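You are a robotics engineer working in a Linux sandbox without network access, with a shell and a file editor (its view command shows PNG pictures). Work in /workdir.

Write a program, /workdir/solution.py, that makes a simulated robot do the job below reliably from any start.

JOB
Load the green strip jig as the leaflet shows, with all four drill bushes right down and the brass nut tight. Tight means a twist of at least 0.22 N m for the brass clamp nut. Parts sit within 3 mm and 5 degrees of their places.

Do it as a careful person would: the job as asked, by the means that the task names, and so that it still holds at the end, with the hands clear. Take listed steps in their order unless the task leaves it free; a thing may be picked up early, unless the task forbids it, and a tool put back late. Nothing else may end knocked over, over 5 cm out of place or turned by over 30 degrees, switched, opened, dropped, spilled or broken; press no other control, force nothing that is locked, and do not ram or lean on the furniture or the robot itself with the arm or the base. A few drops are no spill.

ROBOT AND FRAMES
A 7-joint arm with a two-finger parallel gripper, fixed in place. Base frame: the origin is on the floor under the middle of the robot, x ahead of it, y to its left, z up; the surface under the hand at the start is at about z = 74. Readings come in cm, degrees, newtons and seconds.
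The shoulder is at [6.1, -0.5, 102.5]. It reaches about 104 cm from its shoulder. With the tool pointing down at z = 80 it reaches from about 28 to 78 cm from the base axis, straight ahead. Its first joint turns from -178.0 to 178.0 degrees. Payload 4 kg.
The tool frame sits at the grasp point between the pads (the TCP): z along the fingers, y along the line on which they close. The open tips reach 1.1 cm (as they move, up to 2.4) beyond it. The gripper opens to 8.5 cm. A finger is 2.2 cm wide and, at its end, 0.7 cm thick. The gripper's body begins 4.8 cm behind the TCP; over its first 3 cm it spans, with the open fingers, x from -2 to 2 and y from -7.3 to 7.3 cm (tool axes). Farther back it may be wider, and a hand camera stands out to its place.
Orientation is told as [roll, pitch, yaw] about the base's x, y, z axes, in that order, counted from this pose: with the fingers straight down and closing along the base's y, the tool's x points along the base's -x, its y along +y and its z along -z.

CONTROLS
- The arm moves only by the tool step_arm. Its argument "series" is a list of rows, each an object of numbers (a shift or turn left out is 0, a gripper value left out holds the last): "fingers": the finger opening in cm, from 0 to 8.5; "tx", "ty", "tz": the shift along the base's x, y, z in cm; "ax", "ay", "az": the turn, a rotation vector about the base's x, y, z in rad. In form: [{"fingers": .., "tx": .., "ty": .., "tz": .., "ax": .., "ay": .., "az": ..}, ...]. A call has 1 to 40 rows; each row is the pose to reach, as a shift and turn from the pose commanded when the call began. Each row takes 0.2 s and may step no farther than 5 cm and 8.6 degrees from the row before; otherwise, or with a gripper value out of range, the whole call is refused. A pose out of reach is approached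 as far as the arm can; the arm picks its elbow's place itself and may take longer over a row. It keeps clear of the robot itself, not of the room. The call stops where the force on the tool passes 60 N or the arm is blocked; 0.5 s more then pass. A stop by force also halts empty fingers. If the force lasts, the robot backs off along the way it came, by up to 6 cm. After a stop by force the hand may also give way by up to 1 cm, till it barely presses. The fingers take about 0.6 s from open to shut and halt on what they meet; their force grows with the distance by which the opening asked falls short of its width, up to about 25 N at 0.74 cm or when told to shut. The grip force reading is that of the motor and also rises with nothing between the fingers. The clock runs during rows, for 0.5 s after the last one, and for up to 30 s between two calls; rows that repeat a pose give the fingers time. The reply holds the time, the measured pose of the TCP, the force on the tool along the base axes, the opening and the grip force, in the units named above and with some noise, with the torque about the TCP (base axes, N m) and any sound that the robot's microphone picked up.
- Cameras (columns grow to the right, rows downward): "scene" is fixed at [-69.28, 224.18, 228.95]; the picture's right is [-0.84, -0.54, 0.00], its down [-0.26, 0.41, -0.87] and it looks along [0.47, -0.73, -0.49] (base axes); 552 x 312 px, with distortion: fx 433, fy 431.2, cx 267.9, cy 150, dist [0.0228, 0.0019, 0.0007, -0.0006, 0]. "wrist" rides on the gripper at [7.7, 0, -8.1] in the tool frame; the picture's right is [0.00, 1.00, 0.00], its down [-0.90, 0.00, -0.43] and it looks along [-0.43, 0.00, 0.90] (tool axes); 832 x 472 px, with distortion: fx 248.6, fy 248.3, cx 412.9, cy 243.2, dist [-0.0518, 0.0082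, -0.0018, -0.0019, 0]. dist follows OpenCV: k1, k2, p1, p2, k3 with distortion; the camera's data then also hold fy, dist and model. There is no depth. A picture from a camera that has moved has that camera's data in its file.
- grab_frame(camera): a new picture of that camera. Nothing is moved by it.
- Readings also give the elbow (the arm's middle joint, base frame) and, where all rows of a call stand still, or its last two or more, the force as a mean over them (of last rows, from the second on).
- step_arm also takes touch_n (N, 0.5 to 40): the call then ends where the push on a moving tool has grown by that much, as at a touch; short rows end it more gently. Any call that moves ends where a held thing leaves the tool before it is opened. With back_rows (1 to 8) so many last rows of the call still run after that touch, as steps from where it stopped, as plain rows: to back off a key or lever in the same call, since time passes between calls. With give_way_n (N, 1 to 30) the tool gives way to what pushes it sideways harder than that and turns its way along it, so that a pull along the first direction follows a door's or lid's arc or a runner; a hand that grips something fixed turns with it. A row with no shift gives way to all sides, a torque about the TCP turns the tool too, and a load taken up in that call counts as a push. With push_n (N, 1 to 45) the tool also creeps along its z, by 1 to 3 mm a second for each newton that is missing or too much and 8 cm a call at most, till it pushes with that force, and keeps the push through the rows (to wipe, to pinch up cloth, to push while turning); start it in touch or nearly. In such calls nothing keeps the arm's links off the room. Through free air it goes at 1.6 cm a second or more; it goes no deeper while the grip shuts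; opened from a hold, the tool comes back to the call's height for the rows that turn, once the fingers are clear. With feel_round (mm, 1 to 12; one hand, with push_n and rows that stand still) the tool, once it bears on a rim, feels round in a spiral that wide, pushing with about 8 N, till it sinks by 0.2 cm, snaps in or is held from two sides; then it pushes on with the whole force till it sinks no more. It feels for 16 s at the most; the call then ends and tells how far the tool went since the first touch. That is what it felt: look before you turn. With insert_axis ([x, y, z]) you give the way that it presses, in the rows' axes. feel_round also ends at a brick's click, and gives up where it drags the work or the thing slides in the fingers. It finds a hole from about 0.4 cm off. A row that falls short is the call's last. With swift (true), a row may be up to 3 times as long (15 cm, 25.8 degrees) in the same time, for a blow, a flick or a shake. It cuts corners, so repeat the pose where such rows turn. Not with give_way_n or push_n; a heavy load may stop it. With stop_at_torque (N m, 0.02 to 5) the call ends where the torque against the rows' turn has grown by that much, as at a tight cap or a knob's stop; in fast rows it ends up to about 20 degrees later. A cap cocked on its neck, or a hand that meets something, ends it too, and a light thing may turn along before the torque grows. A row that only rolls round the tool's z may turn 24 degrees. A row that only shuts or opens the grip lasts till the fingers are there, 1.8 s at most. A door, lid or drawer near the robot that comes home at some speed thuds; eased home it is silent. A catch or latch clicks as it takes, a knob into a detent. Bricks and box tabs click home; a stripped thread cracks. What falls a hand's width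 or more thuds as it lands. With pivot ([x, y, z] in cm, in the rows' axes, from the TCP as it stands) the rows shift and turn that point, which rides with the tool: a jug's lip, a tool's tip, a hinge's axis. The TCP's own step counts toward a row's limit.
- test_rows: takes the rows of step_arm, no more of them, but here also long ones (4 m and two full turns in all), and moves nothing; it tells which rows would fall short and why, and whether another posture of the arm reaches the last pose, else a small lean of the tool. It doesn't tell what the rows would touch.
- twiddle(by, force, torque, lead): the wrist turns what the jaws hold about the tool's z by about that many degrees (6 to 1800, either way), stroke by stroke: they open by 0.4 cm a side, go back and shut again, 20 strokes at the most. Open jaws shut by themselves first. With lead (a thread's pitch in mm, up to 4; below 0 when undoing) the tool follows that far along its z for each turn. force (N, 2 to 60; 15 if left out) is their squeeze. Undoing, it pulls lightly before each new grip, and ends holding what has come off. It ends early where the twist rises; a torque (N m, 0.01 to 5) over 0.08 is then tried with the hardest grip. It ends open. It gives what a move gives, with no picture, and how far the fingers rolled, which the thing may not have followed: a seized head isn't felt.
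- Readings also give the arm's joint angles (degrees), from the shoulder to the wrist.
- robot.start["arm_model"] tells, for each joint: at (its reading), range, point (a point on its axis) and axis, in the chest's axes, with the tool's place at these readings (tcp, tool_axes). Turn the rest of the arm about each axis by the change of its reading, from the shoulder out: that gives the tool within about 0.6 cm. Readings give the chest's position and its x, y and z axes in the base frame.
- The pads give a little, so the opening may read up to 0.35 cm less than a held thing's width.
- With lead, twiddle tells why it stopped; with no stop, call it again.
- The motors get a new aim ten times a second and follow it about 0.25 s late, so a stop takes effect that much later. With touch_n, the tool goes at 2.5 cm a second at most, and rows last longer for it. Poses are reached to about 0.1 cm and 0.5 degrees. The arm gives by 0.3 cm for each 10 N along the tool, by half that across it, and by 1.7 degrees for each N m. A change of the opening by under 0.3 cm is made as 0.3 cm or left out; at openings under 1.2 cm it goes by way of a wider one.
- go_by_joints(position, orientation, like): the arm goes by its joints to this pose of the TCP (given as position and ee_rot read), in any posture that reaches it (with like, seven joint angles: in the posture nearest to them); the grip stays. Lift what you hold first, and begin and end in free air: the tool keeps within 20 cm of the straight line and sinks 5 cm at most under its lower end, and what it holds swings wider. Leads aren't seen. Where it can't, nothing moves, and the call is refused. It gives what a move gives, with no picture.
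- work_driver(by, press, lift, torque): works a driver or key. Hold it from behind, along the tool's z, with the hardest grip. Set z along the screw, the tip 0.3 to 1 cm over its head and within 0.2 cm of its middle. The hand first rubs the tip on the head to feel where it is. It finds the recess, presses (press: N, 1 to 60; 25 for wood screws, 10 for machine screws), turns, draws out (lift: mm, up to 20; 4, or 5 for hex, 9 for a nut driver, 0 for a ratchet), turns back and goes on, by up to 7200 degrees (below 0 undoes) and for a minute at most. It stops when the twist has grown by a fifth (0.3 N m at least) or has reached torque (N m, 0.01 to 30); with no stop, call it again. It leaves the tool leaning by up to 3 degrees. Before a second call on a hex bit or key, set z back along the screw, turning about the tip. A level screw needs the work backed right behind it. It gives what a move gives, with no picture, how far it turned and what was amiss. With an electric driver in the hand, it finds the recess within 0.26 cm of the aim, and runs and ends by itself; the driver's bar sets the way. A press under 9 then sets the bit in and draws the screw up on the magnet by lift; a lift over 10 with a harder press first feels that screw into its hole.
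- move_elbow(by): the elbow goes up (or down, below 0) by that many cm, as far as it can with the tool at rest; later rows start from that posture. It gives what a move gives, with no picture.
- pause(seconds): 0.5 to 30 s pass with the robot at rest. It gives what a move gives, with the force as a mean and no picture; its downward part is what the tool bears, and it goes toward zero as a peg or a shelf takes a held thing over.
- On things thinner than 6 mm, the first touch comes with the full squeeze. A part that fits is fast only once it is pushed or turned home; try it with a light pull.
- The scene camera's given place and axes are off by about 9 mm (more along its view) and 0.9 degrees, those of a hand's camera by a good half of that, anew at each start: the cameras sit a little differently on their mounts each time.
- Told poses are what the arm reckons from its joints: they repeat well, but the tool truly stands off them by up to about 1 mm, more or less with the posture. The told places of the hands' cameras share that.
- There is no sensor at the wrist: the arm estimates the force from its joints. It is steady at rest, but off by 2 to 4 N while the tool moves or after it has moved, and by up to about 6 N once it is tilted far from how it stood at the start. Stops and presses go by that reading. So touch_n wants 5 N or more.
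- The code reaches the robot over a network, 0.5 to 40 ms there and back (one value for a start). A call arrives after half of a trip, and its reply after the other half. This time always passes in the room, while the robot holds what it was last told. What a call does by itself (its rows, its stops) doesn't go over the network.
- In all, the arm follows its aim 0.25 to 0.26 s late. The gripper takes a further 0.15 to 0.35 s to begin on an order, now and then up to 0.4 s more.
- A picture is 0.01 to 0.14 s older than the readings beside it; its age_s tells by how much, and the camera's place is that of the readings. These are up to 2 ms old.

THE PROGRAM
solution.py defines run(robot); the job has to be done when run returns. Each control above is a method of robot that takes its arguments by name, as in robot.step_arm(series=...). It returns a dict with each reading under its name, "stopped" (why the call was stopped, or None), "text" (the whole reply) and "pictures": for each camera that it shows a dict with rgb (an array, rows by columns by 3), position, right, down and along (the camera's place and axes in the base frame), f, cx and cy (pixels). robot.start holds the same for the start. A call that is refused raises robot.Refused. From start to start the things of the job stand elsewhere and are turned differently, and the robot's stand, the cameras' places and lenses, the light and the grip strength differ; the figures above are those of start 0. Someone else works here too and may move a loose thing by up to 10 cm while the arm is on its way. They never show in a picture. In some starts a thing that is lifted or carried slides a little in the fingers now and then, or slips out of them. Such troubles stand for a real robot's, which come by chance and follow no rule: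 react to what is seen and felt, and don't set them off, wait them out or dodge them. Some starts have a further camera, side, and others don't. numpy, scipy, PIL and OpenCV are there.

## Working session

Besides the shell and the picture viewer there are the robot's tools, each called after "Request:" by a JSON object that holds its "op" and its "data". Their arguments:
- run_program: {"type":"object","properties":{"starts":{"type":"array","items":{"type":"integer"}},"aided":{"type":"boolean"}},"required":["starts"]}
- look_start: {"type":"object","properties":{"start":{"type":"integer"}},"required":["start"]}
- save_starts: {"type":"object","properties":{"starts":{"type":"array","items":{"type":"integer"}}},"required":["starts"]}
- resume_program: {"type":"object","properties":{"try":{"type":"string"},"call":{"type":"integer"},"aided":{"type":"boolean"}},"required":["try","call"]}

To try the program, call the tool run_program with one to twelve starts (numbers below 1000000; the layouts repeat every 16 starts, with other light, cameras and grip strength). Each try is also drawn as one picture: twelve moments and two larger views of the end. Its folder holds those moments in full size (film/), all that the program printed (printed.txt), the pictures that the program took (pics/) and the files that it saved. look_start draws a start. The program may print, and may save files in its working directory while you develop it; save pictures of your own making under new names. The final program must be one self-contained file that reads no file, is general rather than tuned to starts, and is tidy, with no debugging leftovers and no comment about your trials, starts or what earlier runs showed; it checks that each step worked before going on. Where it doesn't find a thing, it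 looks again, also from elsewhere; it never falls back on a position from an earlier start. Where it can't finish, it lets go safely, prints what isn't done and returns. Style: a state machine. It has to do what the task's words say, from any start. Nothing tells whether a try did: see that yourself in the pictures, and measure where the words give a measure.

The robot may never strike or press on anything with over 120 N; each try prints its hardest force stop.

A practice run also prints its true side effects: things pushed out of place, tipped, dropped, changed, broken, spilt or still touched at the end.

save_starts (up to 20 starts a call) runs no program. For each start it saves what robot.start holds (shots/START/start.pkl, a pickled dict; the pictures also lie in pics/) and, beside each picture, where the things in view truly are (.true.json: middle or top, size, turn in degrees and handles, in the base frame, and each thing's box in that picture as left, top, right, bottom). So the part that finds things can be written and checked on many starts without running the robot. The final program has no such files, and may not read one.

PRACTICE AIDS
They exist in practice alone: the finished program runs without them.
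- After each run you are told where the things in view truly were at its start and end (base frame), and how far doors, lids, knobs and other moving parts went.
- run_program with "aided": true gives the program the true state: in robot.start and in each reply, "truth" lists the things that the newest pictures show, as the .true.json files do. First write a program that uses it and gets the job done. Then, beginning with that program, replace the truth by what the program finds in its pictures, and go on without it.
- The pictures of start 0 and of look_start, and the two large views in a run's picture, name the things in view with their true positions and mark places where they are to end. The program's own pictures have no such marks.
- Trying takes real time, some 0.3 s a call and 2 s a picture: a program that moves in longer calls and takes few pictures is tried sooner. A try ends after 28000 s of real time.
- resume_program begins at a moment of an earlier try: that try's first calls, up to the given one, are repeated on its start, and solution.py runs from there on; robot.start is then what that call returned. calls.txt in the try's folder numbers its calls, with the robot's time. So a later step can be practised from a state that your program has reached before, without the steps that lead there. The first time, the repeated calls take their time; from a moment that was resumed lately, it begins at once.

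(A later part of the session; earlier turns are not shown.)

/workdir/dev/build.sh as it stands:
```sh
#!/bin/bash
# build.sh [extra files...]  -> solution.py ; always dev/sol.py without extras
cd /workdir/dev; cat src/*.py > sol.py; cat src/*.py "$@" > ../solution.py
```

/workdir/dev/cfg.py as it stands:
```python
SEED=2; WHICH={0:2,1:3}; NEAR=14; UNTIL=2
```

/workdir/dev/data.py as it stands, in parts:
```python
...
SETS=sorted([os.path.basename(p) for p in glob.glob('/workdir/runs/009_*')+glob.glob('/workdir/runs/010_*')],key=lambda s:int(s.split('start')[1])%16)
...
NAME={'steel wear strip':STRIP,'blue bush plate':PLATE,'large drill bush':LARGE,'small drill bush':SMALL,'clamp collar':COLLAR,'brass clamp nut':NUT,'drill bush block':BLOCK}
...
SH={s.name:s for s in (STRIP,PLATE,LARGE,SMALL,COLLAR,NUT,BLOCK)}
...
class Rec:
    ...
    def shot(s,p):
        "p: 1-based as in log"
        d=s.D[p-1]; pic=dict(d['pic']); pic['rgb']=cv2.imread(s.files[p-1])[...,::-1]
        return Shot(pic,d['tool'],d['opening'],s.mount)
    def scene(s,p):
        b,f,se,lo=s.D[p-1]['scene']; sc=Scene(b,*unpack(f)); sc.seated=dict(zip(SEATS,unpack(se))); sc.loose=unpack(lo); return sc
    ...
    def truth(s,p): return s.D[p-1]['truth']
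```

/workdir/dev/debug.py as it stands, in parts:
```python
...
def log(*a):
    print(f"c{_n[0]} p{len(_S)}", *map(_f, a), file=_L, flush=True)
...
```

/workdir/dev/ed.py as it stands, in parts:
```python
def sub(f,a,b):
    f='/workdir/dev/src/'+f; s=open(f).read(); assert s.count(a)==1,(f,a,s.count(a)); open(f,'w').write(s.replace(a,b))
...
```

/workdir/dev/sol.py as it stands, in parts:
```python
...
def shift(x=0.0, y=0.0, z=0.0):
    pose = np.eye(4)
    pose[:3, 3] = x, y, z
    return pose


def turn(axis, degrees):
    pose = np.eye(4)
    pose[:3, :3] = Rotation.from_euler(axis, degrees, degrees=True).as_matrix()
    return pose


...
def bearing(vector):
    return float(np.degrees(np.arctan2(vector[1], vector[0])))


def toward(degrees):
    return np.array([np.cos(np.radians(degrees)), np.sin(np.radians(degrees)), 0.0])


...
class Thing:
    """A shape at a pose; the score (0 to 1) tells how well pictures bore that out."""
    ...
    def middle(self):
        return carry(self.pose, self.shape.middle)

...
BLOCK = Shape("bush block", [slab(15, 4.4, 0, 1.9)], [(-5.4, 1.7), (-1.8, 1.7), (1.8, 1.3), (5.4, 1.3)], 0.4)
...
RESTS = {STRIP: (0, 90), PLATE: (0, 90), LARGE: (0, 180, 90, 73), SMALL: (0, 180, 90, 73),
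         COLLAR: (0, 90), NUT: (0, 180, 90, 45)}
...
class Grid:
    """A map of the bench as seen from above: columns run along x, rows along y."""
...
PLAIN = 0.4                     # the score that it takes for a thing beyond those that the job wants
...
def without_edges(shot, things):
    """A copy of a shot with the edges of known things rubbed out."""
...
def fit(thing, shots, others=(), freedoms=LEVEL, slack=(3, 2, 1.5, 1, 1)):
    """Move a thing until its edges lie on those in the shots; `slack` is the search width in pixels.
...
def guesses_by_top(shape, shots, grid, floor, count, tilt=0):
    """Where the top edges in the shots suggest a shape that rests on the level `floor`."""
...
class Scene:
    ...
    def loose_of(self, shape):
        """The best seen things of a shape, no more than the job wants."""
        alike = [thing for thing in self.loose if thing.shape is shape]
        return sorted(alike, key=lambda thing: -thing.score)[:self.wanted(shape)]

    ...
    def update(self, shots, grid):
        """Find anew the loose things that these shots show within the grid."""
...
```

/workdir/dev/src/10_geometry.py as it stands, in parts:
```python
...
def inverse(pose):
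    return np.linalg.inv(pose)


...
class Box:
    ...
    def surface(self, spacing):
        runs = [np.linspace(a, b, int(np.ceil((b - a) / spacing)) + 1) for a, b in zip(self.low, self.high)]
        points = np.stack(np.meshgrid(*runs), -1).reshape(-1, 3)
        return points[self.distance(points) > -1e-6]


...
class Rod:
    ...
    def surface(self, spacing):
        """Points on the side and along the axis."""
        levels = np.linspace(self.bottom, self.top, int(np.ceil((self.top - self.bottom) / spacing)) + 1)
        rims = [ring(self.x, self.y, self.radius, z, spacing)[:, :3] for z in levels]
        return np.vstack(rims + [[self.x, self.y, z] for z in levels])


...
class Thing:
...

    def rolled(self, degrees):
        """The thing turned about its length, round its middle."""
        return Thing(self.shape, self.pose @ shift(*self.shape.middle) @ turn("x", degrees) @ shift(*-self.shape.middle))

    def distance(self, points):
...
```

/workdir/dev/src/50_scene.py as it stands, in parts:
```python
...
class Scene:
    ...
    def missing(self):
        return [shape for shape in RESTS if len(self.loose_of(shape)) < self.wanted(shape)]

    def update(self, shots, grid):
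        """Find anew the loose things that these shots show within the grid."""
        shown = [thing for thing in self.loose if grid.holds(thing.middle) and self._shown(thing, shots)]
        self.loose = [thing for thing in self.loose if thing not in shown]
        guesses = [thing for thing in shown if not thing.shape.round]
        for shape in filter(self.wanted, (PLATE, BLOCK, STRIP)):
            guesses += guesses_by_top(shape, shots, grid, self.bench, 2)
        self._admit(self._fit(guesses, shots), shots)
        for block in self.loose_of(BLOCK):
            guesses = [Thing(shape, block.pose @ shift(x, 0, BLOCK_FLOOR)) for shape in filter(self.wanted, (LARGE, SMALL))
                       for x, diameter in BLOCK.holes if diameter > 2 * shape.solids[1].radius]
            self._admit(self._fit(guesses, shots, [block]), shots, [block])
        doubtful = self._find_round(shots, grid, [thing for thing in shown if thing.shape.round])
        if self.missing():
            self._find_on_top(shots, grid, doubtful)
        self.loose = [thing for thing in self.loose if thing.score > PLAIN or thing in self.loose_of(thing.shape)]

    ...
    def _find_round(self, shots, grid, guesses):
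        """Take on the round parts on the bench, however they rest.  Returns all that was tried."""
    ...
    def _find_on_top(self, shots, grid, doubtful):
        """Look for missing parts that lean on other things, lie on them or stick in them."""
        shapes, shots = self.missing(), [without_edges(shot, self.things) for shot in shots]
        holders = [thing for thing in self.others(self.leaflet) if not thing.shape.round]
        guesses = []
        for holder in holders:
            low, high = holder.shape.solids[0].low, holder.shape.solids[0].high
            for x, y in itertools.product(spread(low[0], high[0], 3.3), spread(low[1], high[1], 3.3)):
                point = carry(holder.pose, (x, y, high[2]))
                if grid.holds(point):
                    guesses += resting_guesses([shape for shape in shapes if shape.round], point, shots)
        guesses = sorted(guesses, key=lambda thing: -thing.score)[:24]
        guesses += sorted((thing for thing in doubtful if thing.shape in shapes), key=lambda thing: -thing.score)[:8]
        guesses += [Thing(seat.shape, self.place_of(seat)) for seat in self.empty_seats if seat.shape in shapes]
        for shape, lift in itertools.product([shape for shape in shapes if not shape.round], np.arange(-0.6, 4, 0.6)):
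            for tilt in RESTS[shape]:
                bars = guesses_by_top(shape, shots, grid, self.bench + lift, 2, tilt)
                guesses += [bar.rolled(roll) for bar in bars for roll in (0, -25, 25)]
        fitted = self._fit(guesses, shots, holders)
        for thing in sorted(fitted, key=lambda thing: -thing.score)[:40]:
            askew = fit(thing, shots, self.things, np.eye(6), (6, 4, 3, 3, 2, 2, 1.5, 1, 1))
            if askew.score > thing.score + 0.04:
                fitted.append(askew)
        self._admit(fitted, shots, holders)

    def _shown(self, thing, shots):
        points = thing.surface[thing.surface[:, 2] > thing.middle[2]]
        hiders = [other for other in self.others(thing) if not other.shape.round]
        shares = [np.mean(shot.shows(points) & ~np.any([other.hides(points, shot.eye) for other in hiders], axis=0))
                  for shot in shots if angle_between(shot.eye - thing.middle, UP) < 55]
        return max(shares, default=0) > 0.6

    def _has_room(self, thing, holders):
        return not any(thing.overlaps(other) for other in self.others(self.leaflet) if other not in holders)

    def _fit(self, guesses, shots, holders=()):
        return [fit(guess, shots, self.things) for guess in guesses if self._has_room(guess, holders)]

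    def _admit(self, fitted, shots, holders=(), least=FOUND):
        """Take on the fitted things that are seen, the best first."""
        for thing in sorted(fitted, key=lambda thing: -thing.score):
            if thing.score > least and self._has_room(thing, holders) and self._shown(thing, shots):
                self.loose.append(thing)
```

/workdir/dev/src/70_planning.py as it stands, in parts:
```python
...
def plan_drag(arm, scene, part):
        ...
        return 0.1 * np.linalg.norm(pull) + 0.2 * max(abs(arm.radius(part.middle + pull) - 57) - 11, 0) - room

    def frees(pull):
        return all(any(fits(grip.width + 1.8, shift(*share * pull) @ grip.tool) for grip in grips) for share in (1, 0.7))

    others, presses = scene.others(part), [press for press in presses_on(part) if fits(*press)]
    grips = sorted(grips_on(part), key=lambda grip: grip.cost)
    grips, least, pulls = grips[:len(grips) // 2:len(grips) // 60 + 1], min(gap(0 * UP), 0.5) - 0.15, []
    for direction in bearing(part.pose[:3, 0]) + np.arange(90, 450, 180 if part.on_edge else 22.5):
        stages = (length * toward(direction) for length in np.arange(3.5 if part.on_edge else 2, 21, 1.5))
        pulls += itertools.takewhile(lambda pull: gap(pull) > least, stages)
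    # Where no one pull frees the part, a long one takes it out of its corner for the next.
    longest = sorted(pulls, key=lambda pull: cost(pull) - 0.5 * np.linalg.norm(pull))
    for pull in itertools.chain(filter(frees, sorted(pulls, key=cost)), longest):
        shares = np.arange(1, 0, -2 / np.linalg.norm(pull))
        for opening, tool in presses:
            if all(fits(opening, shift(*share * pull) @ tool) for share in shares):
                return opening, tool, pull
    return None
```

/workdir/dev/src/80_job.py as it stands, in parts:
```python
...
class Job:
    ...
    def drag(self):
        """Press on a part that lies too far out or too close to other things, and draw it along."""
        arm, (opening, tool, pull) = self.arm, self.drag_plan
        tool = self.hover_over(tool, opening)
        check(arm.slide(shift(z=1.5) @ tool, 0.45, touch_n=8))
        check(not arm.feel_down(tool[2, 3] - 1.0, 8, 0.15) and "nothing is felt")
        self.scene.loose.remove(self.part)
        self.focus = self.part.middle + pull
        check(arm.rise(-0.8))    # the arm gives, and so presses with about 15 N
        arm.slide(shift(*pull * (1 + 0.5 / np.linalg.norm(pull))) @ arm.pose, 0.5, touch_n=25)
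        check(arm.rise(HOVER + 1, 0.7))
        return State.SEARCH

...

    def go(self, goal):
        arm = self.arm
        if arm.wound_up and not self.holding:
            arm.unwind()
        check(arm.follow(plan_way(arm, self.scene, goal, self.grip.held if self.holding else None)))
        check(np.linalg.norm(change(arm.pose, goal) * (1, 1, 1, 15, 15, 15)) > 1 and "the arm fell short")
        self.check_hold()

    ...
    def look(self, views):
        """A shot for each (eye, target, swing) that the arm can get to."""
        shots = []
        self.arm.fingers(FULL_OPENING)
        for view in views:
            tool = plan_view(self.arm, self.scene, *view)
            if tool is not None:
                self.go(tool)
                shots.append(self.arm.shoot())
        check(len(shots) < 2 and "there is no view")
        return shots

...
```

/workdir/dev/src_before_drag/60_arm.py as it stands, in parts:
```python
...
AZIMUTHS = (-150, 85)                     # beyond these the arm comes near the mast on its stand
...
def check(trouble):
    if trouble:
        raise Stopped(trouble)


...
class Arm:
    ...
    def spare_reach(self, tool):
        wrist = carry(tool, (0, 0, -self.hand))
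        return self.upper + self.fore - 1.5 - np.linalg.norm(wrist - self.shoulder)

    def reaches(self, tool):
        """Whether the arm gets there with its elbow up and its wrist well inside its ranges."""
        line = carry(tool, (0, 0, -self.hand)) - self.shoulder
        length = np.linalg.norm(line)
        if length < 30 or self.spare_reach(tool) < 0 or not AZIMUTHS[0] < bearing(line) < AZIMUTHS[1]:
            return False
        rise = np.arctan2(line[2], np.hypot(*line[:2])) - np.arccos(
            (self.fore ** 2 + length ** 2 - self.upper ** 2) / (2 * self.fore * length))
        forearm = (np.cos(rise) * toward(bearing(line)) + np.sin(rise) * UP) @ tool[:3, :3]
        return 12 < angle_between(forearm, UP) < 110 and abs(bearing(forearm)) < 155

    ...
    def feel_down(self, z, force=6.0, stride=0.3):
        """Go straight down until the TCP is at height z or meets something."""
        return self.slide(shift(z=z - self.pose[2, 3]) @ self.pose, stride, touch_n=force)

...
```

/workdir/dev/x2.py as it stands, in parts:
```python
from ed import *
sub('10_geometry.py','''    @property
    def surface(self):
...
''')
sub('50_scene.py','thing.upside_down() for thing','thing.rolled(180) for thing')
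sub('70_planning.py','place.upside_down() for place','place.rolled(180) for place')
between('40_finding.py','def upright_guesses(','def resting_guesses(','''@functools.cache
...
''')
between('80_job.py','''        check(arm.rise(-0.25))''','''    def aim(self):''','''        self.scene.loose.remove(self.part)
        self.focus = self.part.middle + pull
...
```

View /workdir/dev/v.png

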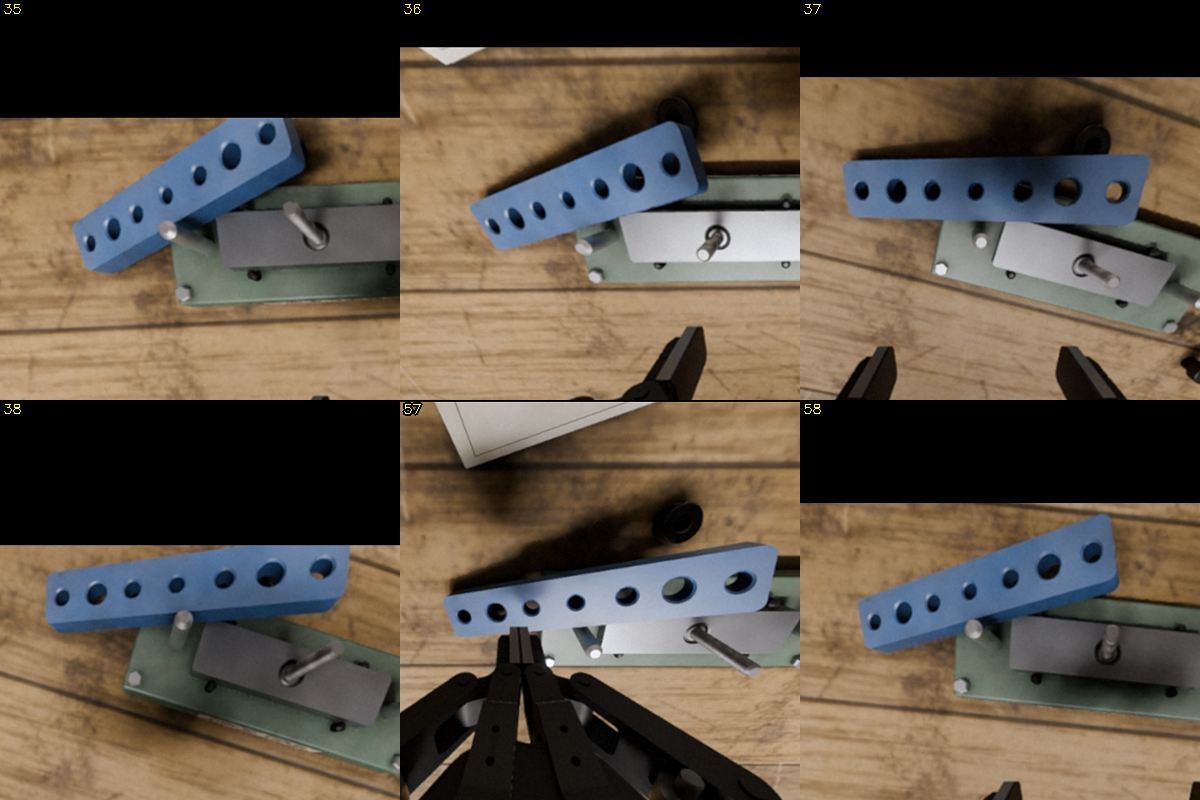

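```bash
cd /workdir/dev; cat > t23.py <<'E'
"bar finder on recorded drops"
from data import *
import re
cases=[]
for run in sorted(os.path.basename(r) for r in glob.glob('/workdir/runs/0[12]*') if os.path.exists(r+'/shots.pkl') and os.path.exists(r+'/log.txt')):
    L=open(f'/workdir/runs/{run}/log.txt').read().split('\n')
    for i,l in enumerate(L):
        m=re.match(r'c\d+ p(\d+) INJECT <(steel strip|blue plate)',l)
        if m:
            u=next((re.match(r'c\d+ p(\d+)',x) for x in L[i:] if ' UPDATE ' in x),None)
            if u: cases.append((run,int(m[1])+1,int(u[1]),m[2]))
part,n=int(sys.argv[1]),int(sys.argv[2]); only=sys.argv[3:] 
for run,a,b,name in cases[part::n]:
    R=Rec(run); 
    if not all(R.D[p-1]['scene'] for p in (a,b)): continue
    T=[t for p in range(a,b+1) for t in R.truth(p) or [] if NAME.get(t['name']) is SH[name]]
    if not T or T[0]['tilt']%180<2 and T[0]['centre'][2]<75: continue
    T=T[0]; sc=R.scene(b); S=[R.shot(p) for p in range(a,b+1)]; c=np.mean([s.eye for s in S],0); c[:2]+=3*toward(bearing(c))[:2]
    t=time.time(); sc.update(S,Grid(c-20,c+20,0.125)); f=sc.loose_of(SH[name])
    e=f and np.linalg.norm(f[0].middle-T['centre'])
    print(run,a,name[:5],T['centre'],T['yaw'],T['tilt'],'->',f and f'err{e:.2f} t{f[0].tilt:.0f} roll{f[0].roll:.0f} s{f[0].score:.2f}','' if f and e<0.5 else 'BAD',f'{time.time()-t:.0f}s',flush=True)
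E
(python3 t23.py 0 2 > a.log 2>&1 &  python3 t23.py 1 2 > b.log 2>&1; wait); sort a.log b.log
```

```text
022_start0 25 steel [61.6, 19.9, 76.6] 63.0 0 -> err0.14 t1 roll1 s0.61  26s
022_start0 31 steel [61.9, 18.6, 76.6] 54.0 0 -> err0.08 t1 roll1 s0.64  27s
022_start3 55 blue  [63.8, 34.8, 76.3] 59.0 10 -> err0.17 t9 roll-4 s0.69  32s
022_start3 61 blue  [62.2, 36.4, 76.0] 48.0 90 -> err0.12 t90 roll90 s0.56  33s
024_start0 25 steel [60.7, 18.0, 76.4] 48.0 16 -> err9.09 t0 roll0 s0.34 BAD 14s
024_start3 19 steel [57.9, 28.8, 76.0] 85.0 90 -> err0.05 t90 roll90 s0.64  29s
024_start3 55 blue  [66.3, 34.4, 76.4] 120.0 10 -> err0.05 t9 roll4 s0.61  31s
024_start3 61 blue  [67.3, 35.3, 76.2] 130.0 10 -> err0.11 t9 roll6 s0.55  31s
024_start5 25 steel [62.3, 11.6, 75.6] 111.0 13 -> err0.14 t12 roll-11 s0.66  23s
025_start11 30 steel [57.8, 29.7, 76.0] -81.0 90 -> err0.16 t90 roll90 s0.64  24s
025_start4 44 blue  [69.3, 11.1, 76.7] -160.0 11 -> err0.11 t11 roll3 s0.64  25s
025_start5 61 blue  [64.4, 13.2, 76.0] 91.0 90 -> err0.11 t90 roll90 s0.54  20s
025_start6 35 steel [72.3, 27.9, 75.6] 109.0 148 -> err0.08 t31 roll31 s0.69  22s
025_start9 35 blue  [64.1, 15.3, 77.3] -76.0 13 -> [] BAD 41s
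```

```bash
cd /workdir/dev; cat > t24.py <<'E'
from data import *
R=Rec(sys.argv[1]); a=int(sys.argv[2]); shape=SH[sys.argv[3]]; sc=R.scene(a+3); S=[R.shot(p) for p in range(a,a+4)]
T=[t for t in R.truth(a) if NAME.get(t['name']) is shape][0]; print(T['centre'],T['yaw'],T['tilt'])
c=np.mean([s.eye for s in S],0); grid=Grid(c-20,c+20,0.125)
sc.loose=[t for t in sc.loose if t.shape is not shape]
S2=[without_edges(s,sc.things) for s in S]
def d(t): return f'{t.middle.round(1)} y{bearing(t.pose[:3,0]):.0f} t{t.tilt:.0f} s{t.score:.2f}'
for lift in np.arange(-0.6,4,0.6):
    for bar in guesses_by_top(shape,S2,grid,sc.bench+lift,2):
        out=[]
        for pitch in (-12,12):
            g=Thing(shape,bar.pose@shift(*shape.middle)@turn('y',pitch)@shift(*-shape.middle))
            f=fit(g,S2,sc.things); f2=fit(f,S2,sc.things,np.eye(6),(6,4,3,3,2,2,1.5,1,1)); out.append(f'{f.score:.2f}>'+d(f2))
        print(f'{lift:.1f}',d(bar),'|',*out)
E
python3 t24.py 025_start9 35 "blue plate"; python3 t24.py 024_start0 25 "steel strip"
```

```text
[64.1, 15.3, 77.3] -76.0 13
1.2 [64.4 15.1 75.9] y106 t0 s0.30 | 0.09>[64.4 15.5 76. ] y107 t8 s0.14 0.13>[64.2 14.8 76. ] y104 t13 s0.20
1.8 [64.4 15.1 76.5] y106 t0 s0.32 | 0.11>[64.4 15.4 76.1] y107 t10 s0.15 0.13>[64.3 15.1 77.3] y104 t13 s0.54
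2.4 [65.2 12.1 77.1] y106 t0 s0.33 | 0.13>[65.2 12.2 77.1] y107 t14 s0.15 0.11>[65.2 12.2 77.6] y104 t15 s0.21
2.4 [64.3 15.1 77.1] y104 t0 s0.32 | 0.13>[64.2 15.1 77.1] y104 t12 s0.13 0.38>[64.3 15.1 77.3] y104 t13 s0.54
3.0 [64.3 15.2 77.7] y104 t0 s0.34 | 0.11>[64.2 15.4 77.5] y103 t14 s0.10 0.25>[64.3 15.1 77.3] y104 t13 s0.53
3.0 [65.  12.2 77.7] y104 t0 s0.34 | 0.13>[64.9 12.2 77.7] y104 t12 s0.14 0.25>[65.  12.1 78. ] y104 t13 s0.27
3.6 [64.2 15.4 78.3] y104 t0 s0.37 | 0.13>[64.1 15.3 78.4] y104 t11 s0.14 0.11>[64.2 15.2 77.6] y104 t11 s0.29
3.6 [65.  12.1 78.3] y104 t0 s0.32 | 0.10>[64.9 12.2 78. ] y104 t13 s0.14 0.18>[65.  12.1 78. ] y104 t13 s0.27
[60.7, 18.0, 76.4] 48.0 16
-0.6 [51.7 19.3 74. ] y48 t0 s0.36 | 0.27>[51.9 19.5 74.1] y49 t10 s0.29 0.18>[51.8 19.4 73.9] y50 t10 s0.24
-0.6 [76.5 -1.2 74. ] y81 t0 s0.32 | 0.10>[76.4 -1.1 74.1] y80 t12 s0.09 0.09>[76.3 -1.1 74.3] y81 t14 s0.10
0.0 [51.8 19.5 74.6] y51 t0 s0.43 | 0.18>[52.  19.5 75. ] y49 t10 s0.22 0.20>[51.9 19.4 74.7] y50 t6 s0.21
0.0 [63.2  4.8 74.6] y90 t0 s0.34 | 0.04>[63.2  4.9 75.5] y91 t7 s0.25 0.32>[63.2  5.1 75.2] y90 t7 s0.38
0.6 [52.1 19.5 75.2] y48 t0 s0.41 | 0.20>[52.  19.5 75.6] y50 t6 s0.30 0.19>[51.9 19.4 75. ] y50 t4 s0.34
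0.6 [63.5  5.1 75.2] y90 t0 s0.38 | 0.02>[63.2  5.  75.8] y91 t5 s0.23 0.24>[63.4  5.4 75.8] y92 t13 s0.20
1.2 [60.3 18.1 75.8] y51 t0 s0.37 | 0.34>[60.6 18.  76.4] y48 t15 s0.53 0.17>[60.4 18.  76. ] y49 t3 s0.25
1.2 [52.1 19.3 75.8] y48 t0 s0.36 | 0.17>[52.1 19.5 75.7] y49 t8 s0.21 0.21>[51.9 19.4 75.2] y50 t6 s0.32
1.8 [60.3 17.8 76.4] y51 t0 s0.42 | 0.28>[60.6 18.  76.4] y48 t15 s0.54 0.15>[60.4 18.  76.1] y49 t5 s0.22
1.8 [52.3 19.5 76.4] y51 t0 s0.34 | 0.17>[52.1 19.5 76.3] y49 t10 s0.22 0.21>[52.1 19.3 76.1] y52 t10 s0.23
2.4 [60.3 17.6 77. ] y51 t0 s0.33 | 0.16>[60.6 18.  76.4] y48 t15 s0.54 0.12>[60.3 18.  76.4] y49 t6 s0.20
2.4 [52.3 19.3 77. ] y51 t0 s0.31 | 0.16>[52.3 19.6 76.9] y51 t11 s0.17 0.13>[52.3 19.3 76.6] y53 t15 s0.21
3.6 [73.2  7.5 78.2] y90 t0 s0.30 | 0.07>[73.3  7.5 78.1] y91 t13 s0.11 0.09>[73.3  7.7 78.3] y89 t13 s0.11
```

```bash
cd /workdir/runs; python3 - <<'E'
import re,glob,numpy as np,collections
D=collections.defaultdict(list)
for f in glob.glob('01[2-9]*/log.txt')+glob.glob('02*/log.txt'):
    seen=set()
    for l in open(f):
        if ' UPDATE ' in l:
            for m in re.finditer(r'<([a-z ]+) (\[.*?\]) y\S+ t(\S+) s([0-9.]+)>',l):
                if m[0] not in seen: seen.add(m[0]); D[m[1]].append((float(m[4]),f[:-8],m[2]))
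for k,v in D.items():
    s=np.array([x[0] for x in v]); print(k,len(s),np.percentile(s,[0,1,5,25,50]).round(2))
for k in('steel strip','blue plate','bush block'): print(k,sorted(D[k])[:14])
E
```

```text
jig 57 [0.35 0.36 0.37 0.41 0.45]
bush block 155 [0.32 0.48 0.48 0.55 0.58]
steel strip 155 [0.34 0.49 0.51 0.58 0.61]
blue plate 193 [0.31 0.33 0.44 0.52 0.58]
small bush 257 [0.35 0.38 0.41 0.46 0.5 ]
collar 254 [0.41 0.44 0.5  0.59 0.64]
brass nut 145 [0.31 0.31 0.4  0.51 0.56]
large bush 400 [0.32 0.33 0.4  0.49 0.57]
steel strip [(0.34, '024_start0', '[51.9, 19.44, 74.63]'), (0.49, '018_start9', '[46.32, 1.36, 74.57]'), (0.49, '020_start7', '[49.33, -50.53, 74.62]'), (0.5, '016_start7', '[49.36, -50.53, 74.61]'), (0.5, '022_start2', '[54.17, 25.9, 74.64]'), (0.5, '024_start7', '[49.33, -50.52, 74.6]'), (0.5, '025_start9', '[46.3, 1.36, 74.57]'), (0.51, '022_start2', '[53.83, 25.91, 74.64]'), (0.51, '022_start7', '[48.11, -52.1, 74.63]'), (0.51, '022_start7', '[49.35, -50.52, 74.63]'), (0.52, '022_start2', '[53.27, 24.69, 74.66]'), (0.52, '022_start7', '[47.73, -52.75, 74.63]'), (0.52, '024_start2', '[50.0, 24.49, 74.69]'), (0.52, '024_start2', '[51.16, 23.4, 74.65]')]
blue plate [(0.31, '022_start0', '[72.87, 29.14, 74.74]'), (0.32, '025_start9', '[63.11, 14.93, 75.27]'), (0.33, '025_start9', '[56.85, 3.25, 72.83]'), (0.33, '025_start9', '[63.49, 14.95, 75.87]'), (0.36, '025_start9', '[82.61, -6.91, 75.18]'), (0.41, '020_start2', '[68.57, 24.76, 74.74]'), (0.41, '020_start2', '[68.57, 24.83, 74.74]'), (0.43, '020_start2', '[68.48, 24.75, 74.74]'), (0.43, '020_start2', '[68.53, 24.78, 74.74]'), (0.44, '020_start2', '[68.44, 24.73, 74.76]'), (0.44, '020_start2', '[68.45, 24.73, 74.74]'), (0.44, '020_start2', '[68.46, 24.76, 74.74]'), (0.44, '020_start2', '[68.47, 24.76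, 74.74]'), (0.44, '024_start2', '[70.38, 29.17, 74.75]')]
bush block [(0.32, '022_start3', '[74.88, -5.56, 75.03]'), (0.47, '020_start2', '[66.8, -8.45, 74.99]'), (0.48, '016_start7', '[4.62, -66.45, 74.96]'), (0.48, '016_start7', '[4.64, -66.46, 74.96]'), (0.48, '020_start7', '[4.61, -66.44, 74.97]'), (0.48, '020_start7', '[4.63, -66.45, 74.97]'), (0.48, '020_start7', '[4.65, -66.43, 74.97]'), (0.48, '022_start7', '[4.65, -66.45, 74.98]'), (0.48, '024_start7', '[4.63, -66.44, 74.95]'), (0.48, '024_start7', '[4.63, -66.45, 74.97]'), (0.49, '020_start7', '[4.68, -66.52, 74.98]'), (0.49, '022_start7', '[4.64, -66.46, 74.97]'), (0.5, '025_start9', '[66.06, -22.2, 74.92]'), (0.51, '020_start7', '[4.64, -66.44, 74.99]')]
```

```bash
cd /workdir/dev; python3 - <<'E'
from ed import *
sub('10_geometry.py','''    def rolled(self, degrees):
        """The thing turned about its length, round its middle."""
        return Thing(self.shape, self.pose @ shift(*self.shape.middle) @ turn("x", degrees) @ shift(*-self.shape.middle))
''','''    def rolled(self, roll, pitch=0):
        """The thing turned round its middle: about its length, and about its width."""
        middle = shift(*self.shape.middle)
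        return Thing(self.shape, self.pose @ middle @ turn("xy", (roll, pitch)) @ inverse(middle))
''')
sub('50_scene.py','''        self._admit(self._fit(guesses, shots), shots)
        for block''','''        bars = self._fit(guesses, shots)
        self._admit([bar for bar in bars if bar.score > PLAIN or bar.shape is BLOCK], shots)
        for block''')
sub('50_scene.py','''        doubtful = self._find_round(shots, grid, [thing for thing in shown if thing.shape.round])
        if self.missing():
            self._find_on_top(shots, grid, doubtful)
''','''        rounds = self._find_round(shots, grid, [thing for thing in shown if thing.shape.round])
        if self.missing():
            self._find_on_top(shots, grid, bars + rounds)
''')
sub('50_scene.py','''            for tilt in RESTS[shape]:
                bars = guesses_by_top(shape, shots, grid, self.bench + lift, 2, tilt)
                guesses += [bar.rolled(roll) for bar in bars for roll in (0, -25, 25)]
''','''            flat, on_edge = (guesses_by_top(shape, shots, grid, self.bench + lift, 2, tilt) for tilt in RESTS[shape])
            guesses += [bar.rolled(roll) for bar in flat + on_edge for roll in (0, -25, 25)]
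            guesses += [bar.rolled(0, pitch) for bar in flat for pitch in (-12, 12)]
''')
sub('50_scene.py','''            if thing.score > least and self._has_room(thing, holders) and self._shown(thing, shots):
''','''            sunk = thing.surface[:, 2].min() < self.bench - 0.6
            if thing.score > least and not sunk and self._has_room(thing, holders) and self._shown(thing, shots):
''')
sub('60_arm.py','''        length = np.linalg.norm(line)
        if length < 30 or self.spare_reach(tool) < 0 or not AZIMUTHS[0] < bearing(line) < AZIMUTHS[1]:
            return False
        rise = np.arctan2(line[2], np.hypot(*line[:2])) - np.arccos(
''','''        length, out = np.linalg.norm(line), np.hypot(*line[:2])
        if length < 30 or out < 20 or self.spare_reach(tool) < 0 or not AZIMUTHS[0] < bearing(line) < AZIMUTHS[1]:
            return False
        rise = np.arctan2(line[2], out) - np.arccos(
''')
sub('70_planning.py','''    for direction in bearing(part.pose[:3, 0]) + np.arange(90, 450, 180 if part.on_edge else 22.5):
        stages = (length * toward(direction) for length in np.arange(3.5 if part.on_edge else 2, 21, 1.5))
''','''    apart, lengths = (180, [3.5]) if part.on_edge else (22.5, np.arange(2, 21, 1.5))
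    for direction in bearing(part.pose[:3, 0]) + np.arange(90, 450, apart):
        stages = (length * toward(direction) for length in lengths)
''')
sub('80_job.py','''        check(not arm.feel_down(tool[2, 3] - 1.0, 8, 0.15) and "nothing is felt")
''','''        depth = np.ptp(self.part.surface[:, 2]) / 2 + 0.4
        check(not arm.feel_down(tool[2, 3] - depth, 8, 0.15) and "nothing is felt")
''')
sub('80_job.py','''    def go(self, goal):
''','''    def go(self, goal, slack=1.0):
''')
sub('80_job.py','''(1, 1, 1, 15, 15, 15)) > 1 and''','''(1, 1, 1, 15, 15, 15)) > slack and''')
sub('80_job.py','''                self.go(tool)
                shots''','''                self.go(tool, slack=15)
                shots''')
E
(python3 t23.py 0 2 > a.log 2>&1 &  python3 t23.py 1 2 > b.log 2>&1; wait); sort a.log b.log; cat t8.py
```

```text
022_start0 25 steel [61.6, 19.9, 76.6] 63.0 0 -> err0.14 t1 roll1 s0.61  26s
022_start0 31 steel [61.9, 18.6, 76.6] 54.0 0 -> err0.08 t1 roll1 s0.64  25s
022_start3 55 blue  [63.8, 34.8, 76.3] 59.0 10 -> err0.17 t9 roll-4 s0.69  31s
022_start3 61 blue  [62.2, 36.4, 76.0] 48.0 90 -> err0.12 t90 roll90 s0.56  29s
024_start0 25 steel [60.7, 18.0, 76.4] 48.0 16 -> err0.14 t15 roll-11 s0.54  29s
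024_start3 19 steel [57.9, 28.8, 76.0] 85.0 90 -> err0.05 t90 roll90 s0.64  28s
024_start3 55 blue  [66.3, 34.4, 76.4] 120.0 10 -> err0.05 t9 roll4 s0.61  29s
024_start3 61 blue  [67.3, 35.3, 76.2] 130.0 10 -> err0.11 t9 roll6 s0.55  29s
024_start5 25 steel [62.3, 11.6, 75.6] 111.0 13 -> err0.14 t12 roll-11 s0.66  24s
025_start11 30 steel [57.8, 29.7, 76.0] -81.0 90 -> err0.16 t90 roll90 s0.64  24s
025_start4 44 blue  [69.3, 11.1, 76.7] -160.0 11 -> err0.11 t11 roll3 s0.64  22s
025_start5 61 blue  [64.4, 13.2, 76.0] 91.0 90 -> err0.11 t90 roll90 s0.54  20s
025_start6 35 steel [72.3, 27.9, 75.6] 109.0 148 -> err0.08 t31 roll31 s0.69  21s
025_start9 35 blue  [64.1, 15.3, 77.3] -76.0 13 -> err0.24 t13 roll3 s0.54  38s
from data import *
SC={}
for run in (sys.argv[1:] or SETS):
    S,b,T=loadset(run); t0=time.time()
    jig=find_jig(S[:3],b); leaf=find_leaflet(S[:3],b,bearing(jig.middle)); j0=jig.score; jig=fit(jig,S[:15])
    sc=Scene(b,jig,leaf); sc.update(S[3:13],area_under(S[3:13],22,0.125)); SC[run]=(sc.bench,sc.jig.pose,sc.leaflet.pose,[(t.shape.name,t.pose) for t in sc.loose])
    out=[]
    for t in sc.loose:
        tr=[x for x in T if NAME.get(x['name']) is t.shape and np.linalg.norm(t.middle-x['centre'])<0.6 and abs(x['tilt']-t.tilt)<8]
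        out.append(f"{t.shape.name.split()[0 if 'bush' in t.shape.name else -1]}:{t.score:.2f}"+('' if tr else f' FALSE{t.middle.round(1)} {t.tilt:.0f}')+(f'/{t.tilt:.0f}' if t.tilt>5 else ''))
    print(run,f'{time.time()-t0:.0f}s jig {j0:.2f} {jig.score:.2f} leaf {leaf.score:.2f}',len(sc.loose),*out,[m.name for m in sc.missing()])
if len(sys.argv)==1: pickle.dump(SC,open('scenes.pkl','wb'))
```

```bash
cd /workdir/dev; S=$(python3 -c "from data import *; print(*SETS)"); set -- $S; (python3 t8.py ${@:1:8} > a.log 2>&1 & python3 t8.py ${@:9:8} > b.log 2>&1; wait); cat a.log b.log | sed 's/\.[0-9]* leaf/ leaf/' | cut -c1-210; ./build.sh debug.py inject.py cfg.py
```

```text
010_start16 23s jig 0.42 0 leaf 0.57 9 strip:0.51 plate:0.48 bush:0.44 large:0.51 nut:0.51 collar:0.50 large:0.45 small:0.42 small:0.41 []
010_start17 23s jig 0.60 0 leaf 0.70 9 strip:0.67 plate:0.64 bush:0.62 small:0.48 collar:0.64 large:0.60 nut:0.59 large:0.57 small:0.45 []
010_start18 25s jig 0.54 0 leaf 0.69 9 strip:0.71 plate:0.66 bush:0.60 small:0.55 collar:0.69 large:0.62 nut:0.62 large:0.59 small:0.54 []
010_start19 22s jig 0.56 0 leaf 0.63 9 strip:0.66 plate:0.65 bush:0.57 large:0.70 large:0.69 collar:0.74 nut:0.62 small:0.54 small:0.50 []
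009_start4 23s jig 0.55 0 leaf 0.70 9 strip:0.70 plate:0.64 bush:0.63 collar:0.66 large:0.64 large:0.60 nut:0.59 small:0.52 small:0.50 []
009_start5 20s jig 0.50 0 leaf 0.55 9 strip:0.69 plate:0.61 bush:0.58 large:0.58 collar:0.66 large:0.54 nut:0.54 small:0.50 small:0.44/90 []
010_start22 24s jig 0.45 0 leaf 0.69 9 strip:0.56 bush:0.49 plate:0.48 small:0.49 collar:0.53 nut:0.51 large:0.47 small:0.45 large:0.45 []
009_start7 24s jig 0.45 0 leaf 0.64 9 strip:0.59 plate:0.54 bush:0.51 large:0.58 collar:0.52 large:0.51 nut:0.49 small:0.45 small:0.44 []
009_start8 27s jig 0.54 0 leaf 0.69 9 strip:0.64 plate:0.62 bush:0.57 large:0.60 collar:0.72 nut:0.61 large:0.58 small:0.48 small:0.45/73 []
010_start25 28s jig 0.53 0 leaf 0.69 9 bush:0.62 plate:0.59 strip:0.52 collar:0.64 nut:0.60 large:0.56 large:0.55 small:0.51 small:0.49 []
010_start26 23s jig 0.55 0 leaf 0.69 9 strip:0.63 plate:0.63 bush:0.59 small:0.49 collar:0.69 large:0.64 large:0.64 nut:0.61 small:0.45 []
009_start11 26s jig 0.49 0 leaf 0.62 9 strip:0.72 bush:0.66 plate:0.65 collar:0.67 large:0.63 large:0.61 nut:0.59 small:0.55/73 small:0.49 []
010_start28 23s jig 0.50 0 leaf 0.68 9 strip:0.64 plate:0.61 bush:0.59 large:0.67 collar:0.64 large:0.62 nut:0.62 small:0.59 small:0.57 []
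009_start13 19s jig 0.51 0 leaf 0.71 9 bush:0.59 plate:0.58 strip:0.54 small:0.54 collar:0.66 nut:0.59 large:0.58 small:0.56 large:0.56 []
010_start30 23s jig 0.51 0 leaf 0.61 9 bush:0.58 plate:0.58 strip:0.57 large:0.64 collar:0.65 small:0.60 large:0.59 nut:0.56 small:0.50 []
010_start31 25s jig 0.44 0 leaf 0.61 9 strip:0.52 bush:0.45 plate:0.44 large:0.55 nut:0.57 collar:0.55 small:0.52 large:0.47 small:0.45 []
```

Request:
{"op": "run_program", "data": {"starts": [5,6,9,8,10,12,15], "aided": true}}

```text
start 5: the program ran to its end; ended at 569 s after 249 calls; force stops 0; side effects: none; picture: runs/026_start5/film.png
truly, at the start (base frame, cm): steel wear strip middle [53.6, 17.6, 74.6], turned 160.0 degrees; blue bush plate middle [79.8, 29.2, 74.7], turned 60.0 degrees; large drill bush middle [59.7, -5.6, 75.3], turned 73.0 degrees; large drill bush middle [83.6, -8.0, 75.9], turned -113.0 degrees; small drill bush middle [72.0, -13.7, 75.3], turned 153.0 degrees; small drill bush middle [85.2, -17.4, 75.0], turned -113.0 degrees; clamp collar middle [54.6, -6.4, 74.7], turned 84.0 degrees; brass clamp nut middle [54.3, -25.0, 74.9], turned 107.0 degrees
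truly, at the end (base frame, cm): steel wear strip middle [71.0, 5.0, 76.6], turned 90.0 degrees; blue bush plate middle [71.0, 5.0, 77.9], turned 90.0 degrees; large drill bush middle [59.7, -5.6, 75.3], turned 73.0 degrees; large drill bush middle [83.6, -8.0, 75.9], turned -113.0 degrees; small drill bush middle [72.0, -13.7, 75.3], turned 153.0 degrees; small drill bush middle [85.2, -17.4, 75.0], turned -113.0 degrees; clamp collar middle [54.6, -6.4, 74.7], turned 84.0 degrees; brass clamp nut middle [54.3, -25.0, 74.9], turned 107.0 degrees; drill bush block middle [82.9, -9.7, 74.9], turned -113.0 degrees; leaflet middle [101.5, -3.0, 87.3], turned -88.0 degrees
The jig is loaded and the nut is tight.
610s cpu153 304MB 249c 74p RECOVER0x2 SEARCH0x2 RECOVER1x3 SEARCH1x5 DRAG1x2

start 6: the program ran to its end; ended at 795 s after 332 calls; force stops 0; side effects: none; picture: runs/026_start6/film.png
truly, at the start (base frame, cm): steel wear strip middle [67.2, 49.2, 74.6], turned 43.0 degrees; blue bush plate middle [54.6, 34.7, 74.7], turned -157.0 degrees; large drill bush middle [56.4, 1.8, 75.3], turned -162.0 degrees; large drill bush middle [62.1, -11.0, 75.3], turned -30.0 degrees; small drill bush middle [72.3, -14.5, 75.9], turned -90.0 degrees; small drill bush middle [78.0, -15.1, 75.3], turned 83.0 degrees; clamp collar middle [75.2, -1.4, 74.7], turned 132.0 degrees; brass clamp nut middle [56.0, -13.2, 74.9], turned 38.0 degrees
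truly, at the end (base frame, cm): steel wear strip middle [66.0, 15.0, 76.6], turned 90.0 degrees; blue bush plate middle [66.0, 14.9, 77.9], turned -90.0 degrees; large drill bush middle [56.4, 1.8, 75.3], turned -162.0 degrees; large drill bush middle [62.1, -11.0, 75.3], turned -30.0 degrees; small drill bush middle [72.3, -14.5, 75.9], turned -90.0 degrees; small drill bush middle [78.0, -15.1, 75.3], turned 83.0 degrees; clamp collar middle [75.2, -1.4, 74.7], turned 132.0 degrees; brass clamp nut middle [56.0, -13.2, 74.9], turned 38.0 degrees; leaflet middle [91.0, 15.5, 87.3], turned -93.0 degrees; drill bush block middle [72.3, -12.5, 74.9], turned -90.0 degrees
The jig is loaded and the nut is tight.
789s cpu262 307MB 332c 99p SURVEY0x2 RECOVER0x3 SEARCH0x7 DRAG0x4 SWEEP0x1 RECOVER1x3 SEARCH1x4 DRAG1x1

start 9: the program ran to its end; ended at 606 s after 243 calls; force stops 0; side effects: none; picture: runs/026_start9/film.png
truly, at the start (base frame, cm): steel wear strip middle [46.2, 1.4, 74.6], turned 67.0 degrees; blue bush plate middle [62.6, 41.7, 74.7], turned -75.0 degrees; large drill bush middle [69.4, -8.3, 75.3], turned -52.0 degrees; large drill bush middle [53.2, -13.8, 75.3], turned -129.0 degrees; small drill bush middle [62.7, -11.7, 75.3], turned 130.0 degrees; small drill bush middle [58.5, -16.9, 75.3], turned 93.0 degrees; clamp collar middle [69.2, 7.6, 74.7], turned 18.0 degrees; brass clamp nut middle [49.9, -25.4, 74.9], turned 155.0 degrees
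truly, at the end (base frame, cm): 
The jig is loaded and the nut is tight.
732s cpu248 300MB 243c 70p RECOVER0x2 SEARCH0x3 DRAG0x1 RECOVER1x4 SEARCH1x4 SWEEP1x1

start 8: the program ran to its end; ended at 448 s after 204 calls; force stops 0; side effects: none; picture: runs/026_start8/film.png
truly, at the start (base frame, cm): steel wear strip middle [45.7, 41.8, 74.6], turned 160.0 degrees; blue bush plate middle [71.1, 31.5, 74.7], turned -109.0 degrees; large drill bush middle [68.7, 6.0, 75.3], turned 102.0 degrees; large drill bush middle [67.2, -8.2, 75.9], turned -93.0 degrees; small drill bush middle [63.3, -3.4, 74.9], turned 91.0 degrees; small drill bush middle [78.6, -11.3, 75.3], turned -99.0 degrees; clamp collar middle [57.8, -7.3, 74.7], turned 70.0 degrees; brass clamp nut middle [49.2, -10.0, 74.9], turned 116.0 degrees; drill bush block middle [67.1, -10.0, 74.9], turned -93.0 degrees
truly, at the end (base frame, cm): steel wear strip middle [61.0, 15.0, 76.6], turned 90.0 degrees; blue bush plate middle [61.0, 15.0, 77.9], turned -90.0 degrees; large drill bush middle [68.7, 6.0, 75.3], turned 102.0 degrees; large drill bush middle [67.2, -8.2, 75.9], turned -93.0 degrees; small drill bush middle [63.3, -3.4, 74.9], turned 91.0 degrees; small drill bush middle [78.6, -11.3, 75.3], turned -99.0 degrees; clamp collar middle [57.8, -7.3, 74.7], turned 70.0 degrees; brass clamp nut middle [49.2, -10.0, 74.9], turned 116.0 degrees; leaflet middle [92.0, 11.0, 87.3], turned -91.0 degrees; drill bush block middle [67.1, -10.0, 74.9], turned -93.0 degrees
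The jig is loaded and the nut is tight.
502s cpu120 304MB 204c 57p RECOVER0x2 SEARCH0x2 RECOVER1x3 SEARCH1x4 DRAG1x1

start 10: the program ran to its end; ended at 441 s after 190 calls; force stops 0; side effects: none; picture: runs/026_start10/film.png
truly, at the start (base frame, cm): steel wear strip middle [57.0, 32.0, 74.6], turned 63.0 degrees; blue bush plate middle [70.6, 7.3, 74.7], turned 72.0 degrees; large drill bush middle [76.5, -8.2, 75.3], turned 106.0 degrees; large drill bush middle [56.9, -15.9, 75.3], turned -111.0 degrees; small drill bush middle [65.5, -17.5, 75.9], turned -86.0 degrees; small drill bush middle [60.8, -31.7, 75.3], turned -168.0 degrees; clamp collar middle [50.0, 10.0, 74.7], turned -163.0 degrees; brass clamp nut middle [57.9, -8.1, 74.9], turned -92.0 degrees; drill bush block middle [65.4, -15.5, 74.9], turned -86.0 degrees
truly, at the end (base frame, cm): steel wear strip middle [61.0, 10.0, 76.6], turned 90.0 degrees; blue bush plate middle [61.0, 10.0, 77.9], turned 90.0 degrees; large drill bush middle [76.5, -8.2, 75.3], turned 106.0 degrees; large drill bush middle [56.9, -15.9, 75.3], turned -111.0 degrees; small drill bush middle [60.8, -31.7, 75.3], turned -168.0 degrees; clamp collar middle [50.0, 10.0, 74.7], turned -163.0 degrees; brass clamp nut middle [57.9, -8.1, 74.9], turned -92.0 degrees; leaflet middle [91.9, 10.4, 87.3], turned -96.0 degrees; drill bush block middle [65.4, -15.5, 74.9], turned -86.0 degrees
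The jig is loaded and the nut is tight.
570s cpu149 304MB 190c 52p RECOVER0x2 SEARCH0x2 RECOVER1x3 SEARCH1x3

start 12: the program ran to its end; ended at 488 s after 218 calls; force stops 0; side effects: none; picture: runs/026_start12/film.png
truly, at the start (base frame, cm): steel wear strip middle [55.7, 43.9, 74.6], turned -7.0 degrees; blue bush plate middle [71.8, 36.8, 74.7], turned -89.0 degrees; large drill bush middle [60.1, 6.4, 75.3], turned 100.0 degrees; large drill bush middle [70.2, 8.0, 75.9], turned -107.0 degrees; small drill bush middle [73.9, -6.1, 75.3], turned -71.0 degrees; small drill bush middle [57.4, -12.4, 75.3], turned 16.0 degrees; clamp collar middle [71.3, -11.6, 74.7], turned -8.0 degrees; brass clamp nut middle [48.4, -9.8, 74.9], turned 174.0 degrees; drill bush block middle [69.6, 6.3, 74.9], turned -107.0 degrees
truly, at the end (base frame, cm): steel wear strip middle [61.0, 25.0, 76.6], turned -90.0 degrees; blue bush plate middle [61.0, 25.0, 77.9], turned -90.0 degrees; large drill bush middle [60.1, 6.4, 75.3], turned 100.0 degrees; large drill bush middle [70.2, 8.0, 75.9], turned -107.0 degrees; small drill bush middle [73.9, -6.1, 75.3], turned -71.0 degrees; small drill bush middle [57.4, -12.4, 75.3], turned 16.0 degrees; clamp collar middle [71.3, -11.6, 74.7], turned -8.0 degrees; brass clamp nut middle [48.4, -9.8, 74.9], turned 174.0 degrees; drill bush block middle [69.6, 6.3, 74.9], turned -107.0 degrees; leaflet middle [90.5, 17.6, 87.3], turned -98.0 degrees
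The jig is loaded and the nut is tight.
549s cpu131 318MB 218c 62p RECOVER0x3 SEARCH0x3 RECOVER1x3 SEARCH1x4 DRAG1x1

start 15: the program ran to its end; ended at 669 s after 269 calls; force stops 0; side effects: none; picture: runs/026_start15/film.png
truly, at the start (base frame, cm): steel wear strip middle [56.1, 40.5, 74.6], turned 5.0 degrees; blue bush plate middle [41.1, 18.9, 74.7], turned -42.0 degrees; large drill bush middle [72.2, 3.2, 75.3], turned 22.0 degrees; large drill bush middle [71.3, -8.2, 75.9], turned -83.0 degrees; small drill bush middle [53.1, -10.7, 75.3], turned 105.0 degrees; small drill bush middle [64.6, -24.4, 75.3], turned 106.0 degrees; clamp collar middle [51.6, -1.6, 74.7], turned -12.0 degrees; brass clamp nut middle [47.8, -27.8, 74.9], turned 20.0 degrees
truly, at the end (base frame, cm): steel wear strip middle [61.0, 10.0, 76.6], turned -90.0 degrees; blue bush plate middle [61.0, 10.0, 77.9], turned -90.0 degrees; large drill bush middle [72.2, 3.2, 75.3], turned 22.0 degrees; large drill bush middle [71.3, -8.2, 75.9], turned -83.0 degrees; small drill bush middle [53.1, -10.7, 75.3], turned 105.0 degrees; small drill bush middle [64.6, -24.4, 75.3], turned 106.0 degrees; clamp collar middle [51.6, -1.6, 74.7], turned -12.0 degrees; brass clamp nut middle [47.8, -27.8, 74.9], turned 20.0 degrees; drill bush block middle [71.5, -9.9, 74.9], turned -83.0 degrees; leaflet middle [89.8, 3.1, 87.3], turned -82.0 degrees
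The jig is loaded and the nut is tight.
757s cpu240 313MB 269c 80p RECOVER0x4 SEARCH0x4 DRAG1x2 SEARCH1x5 RECOVER1x3
```

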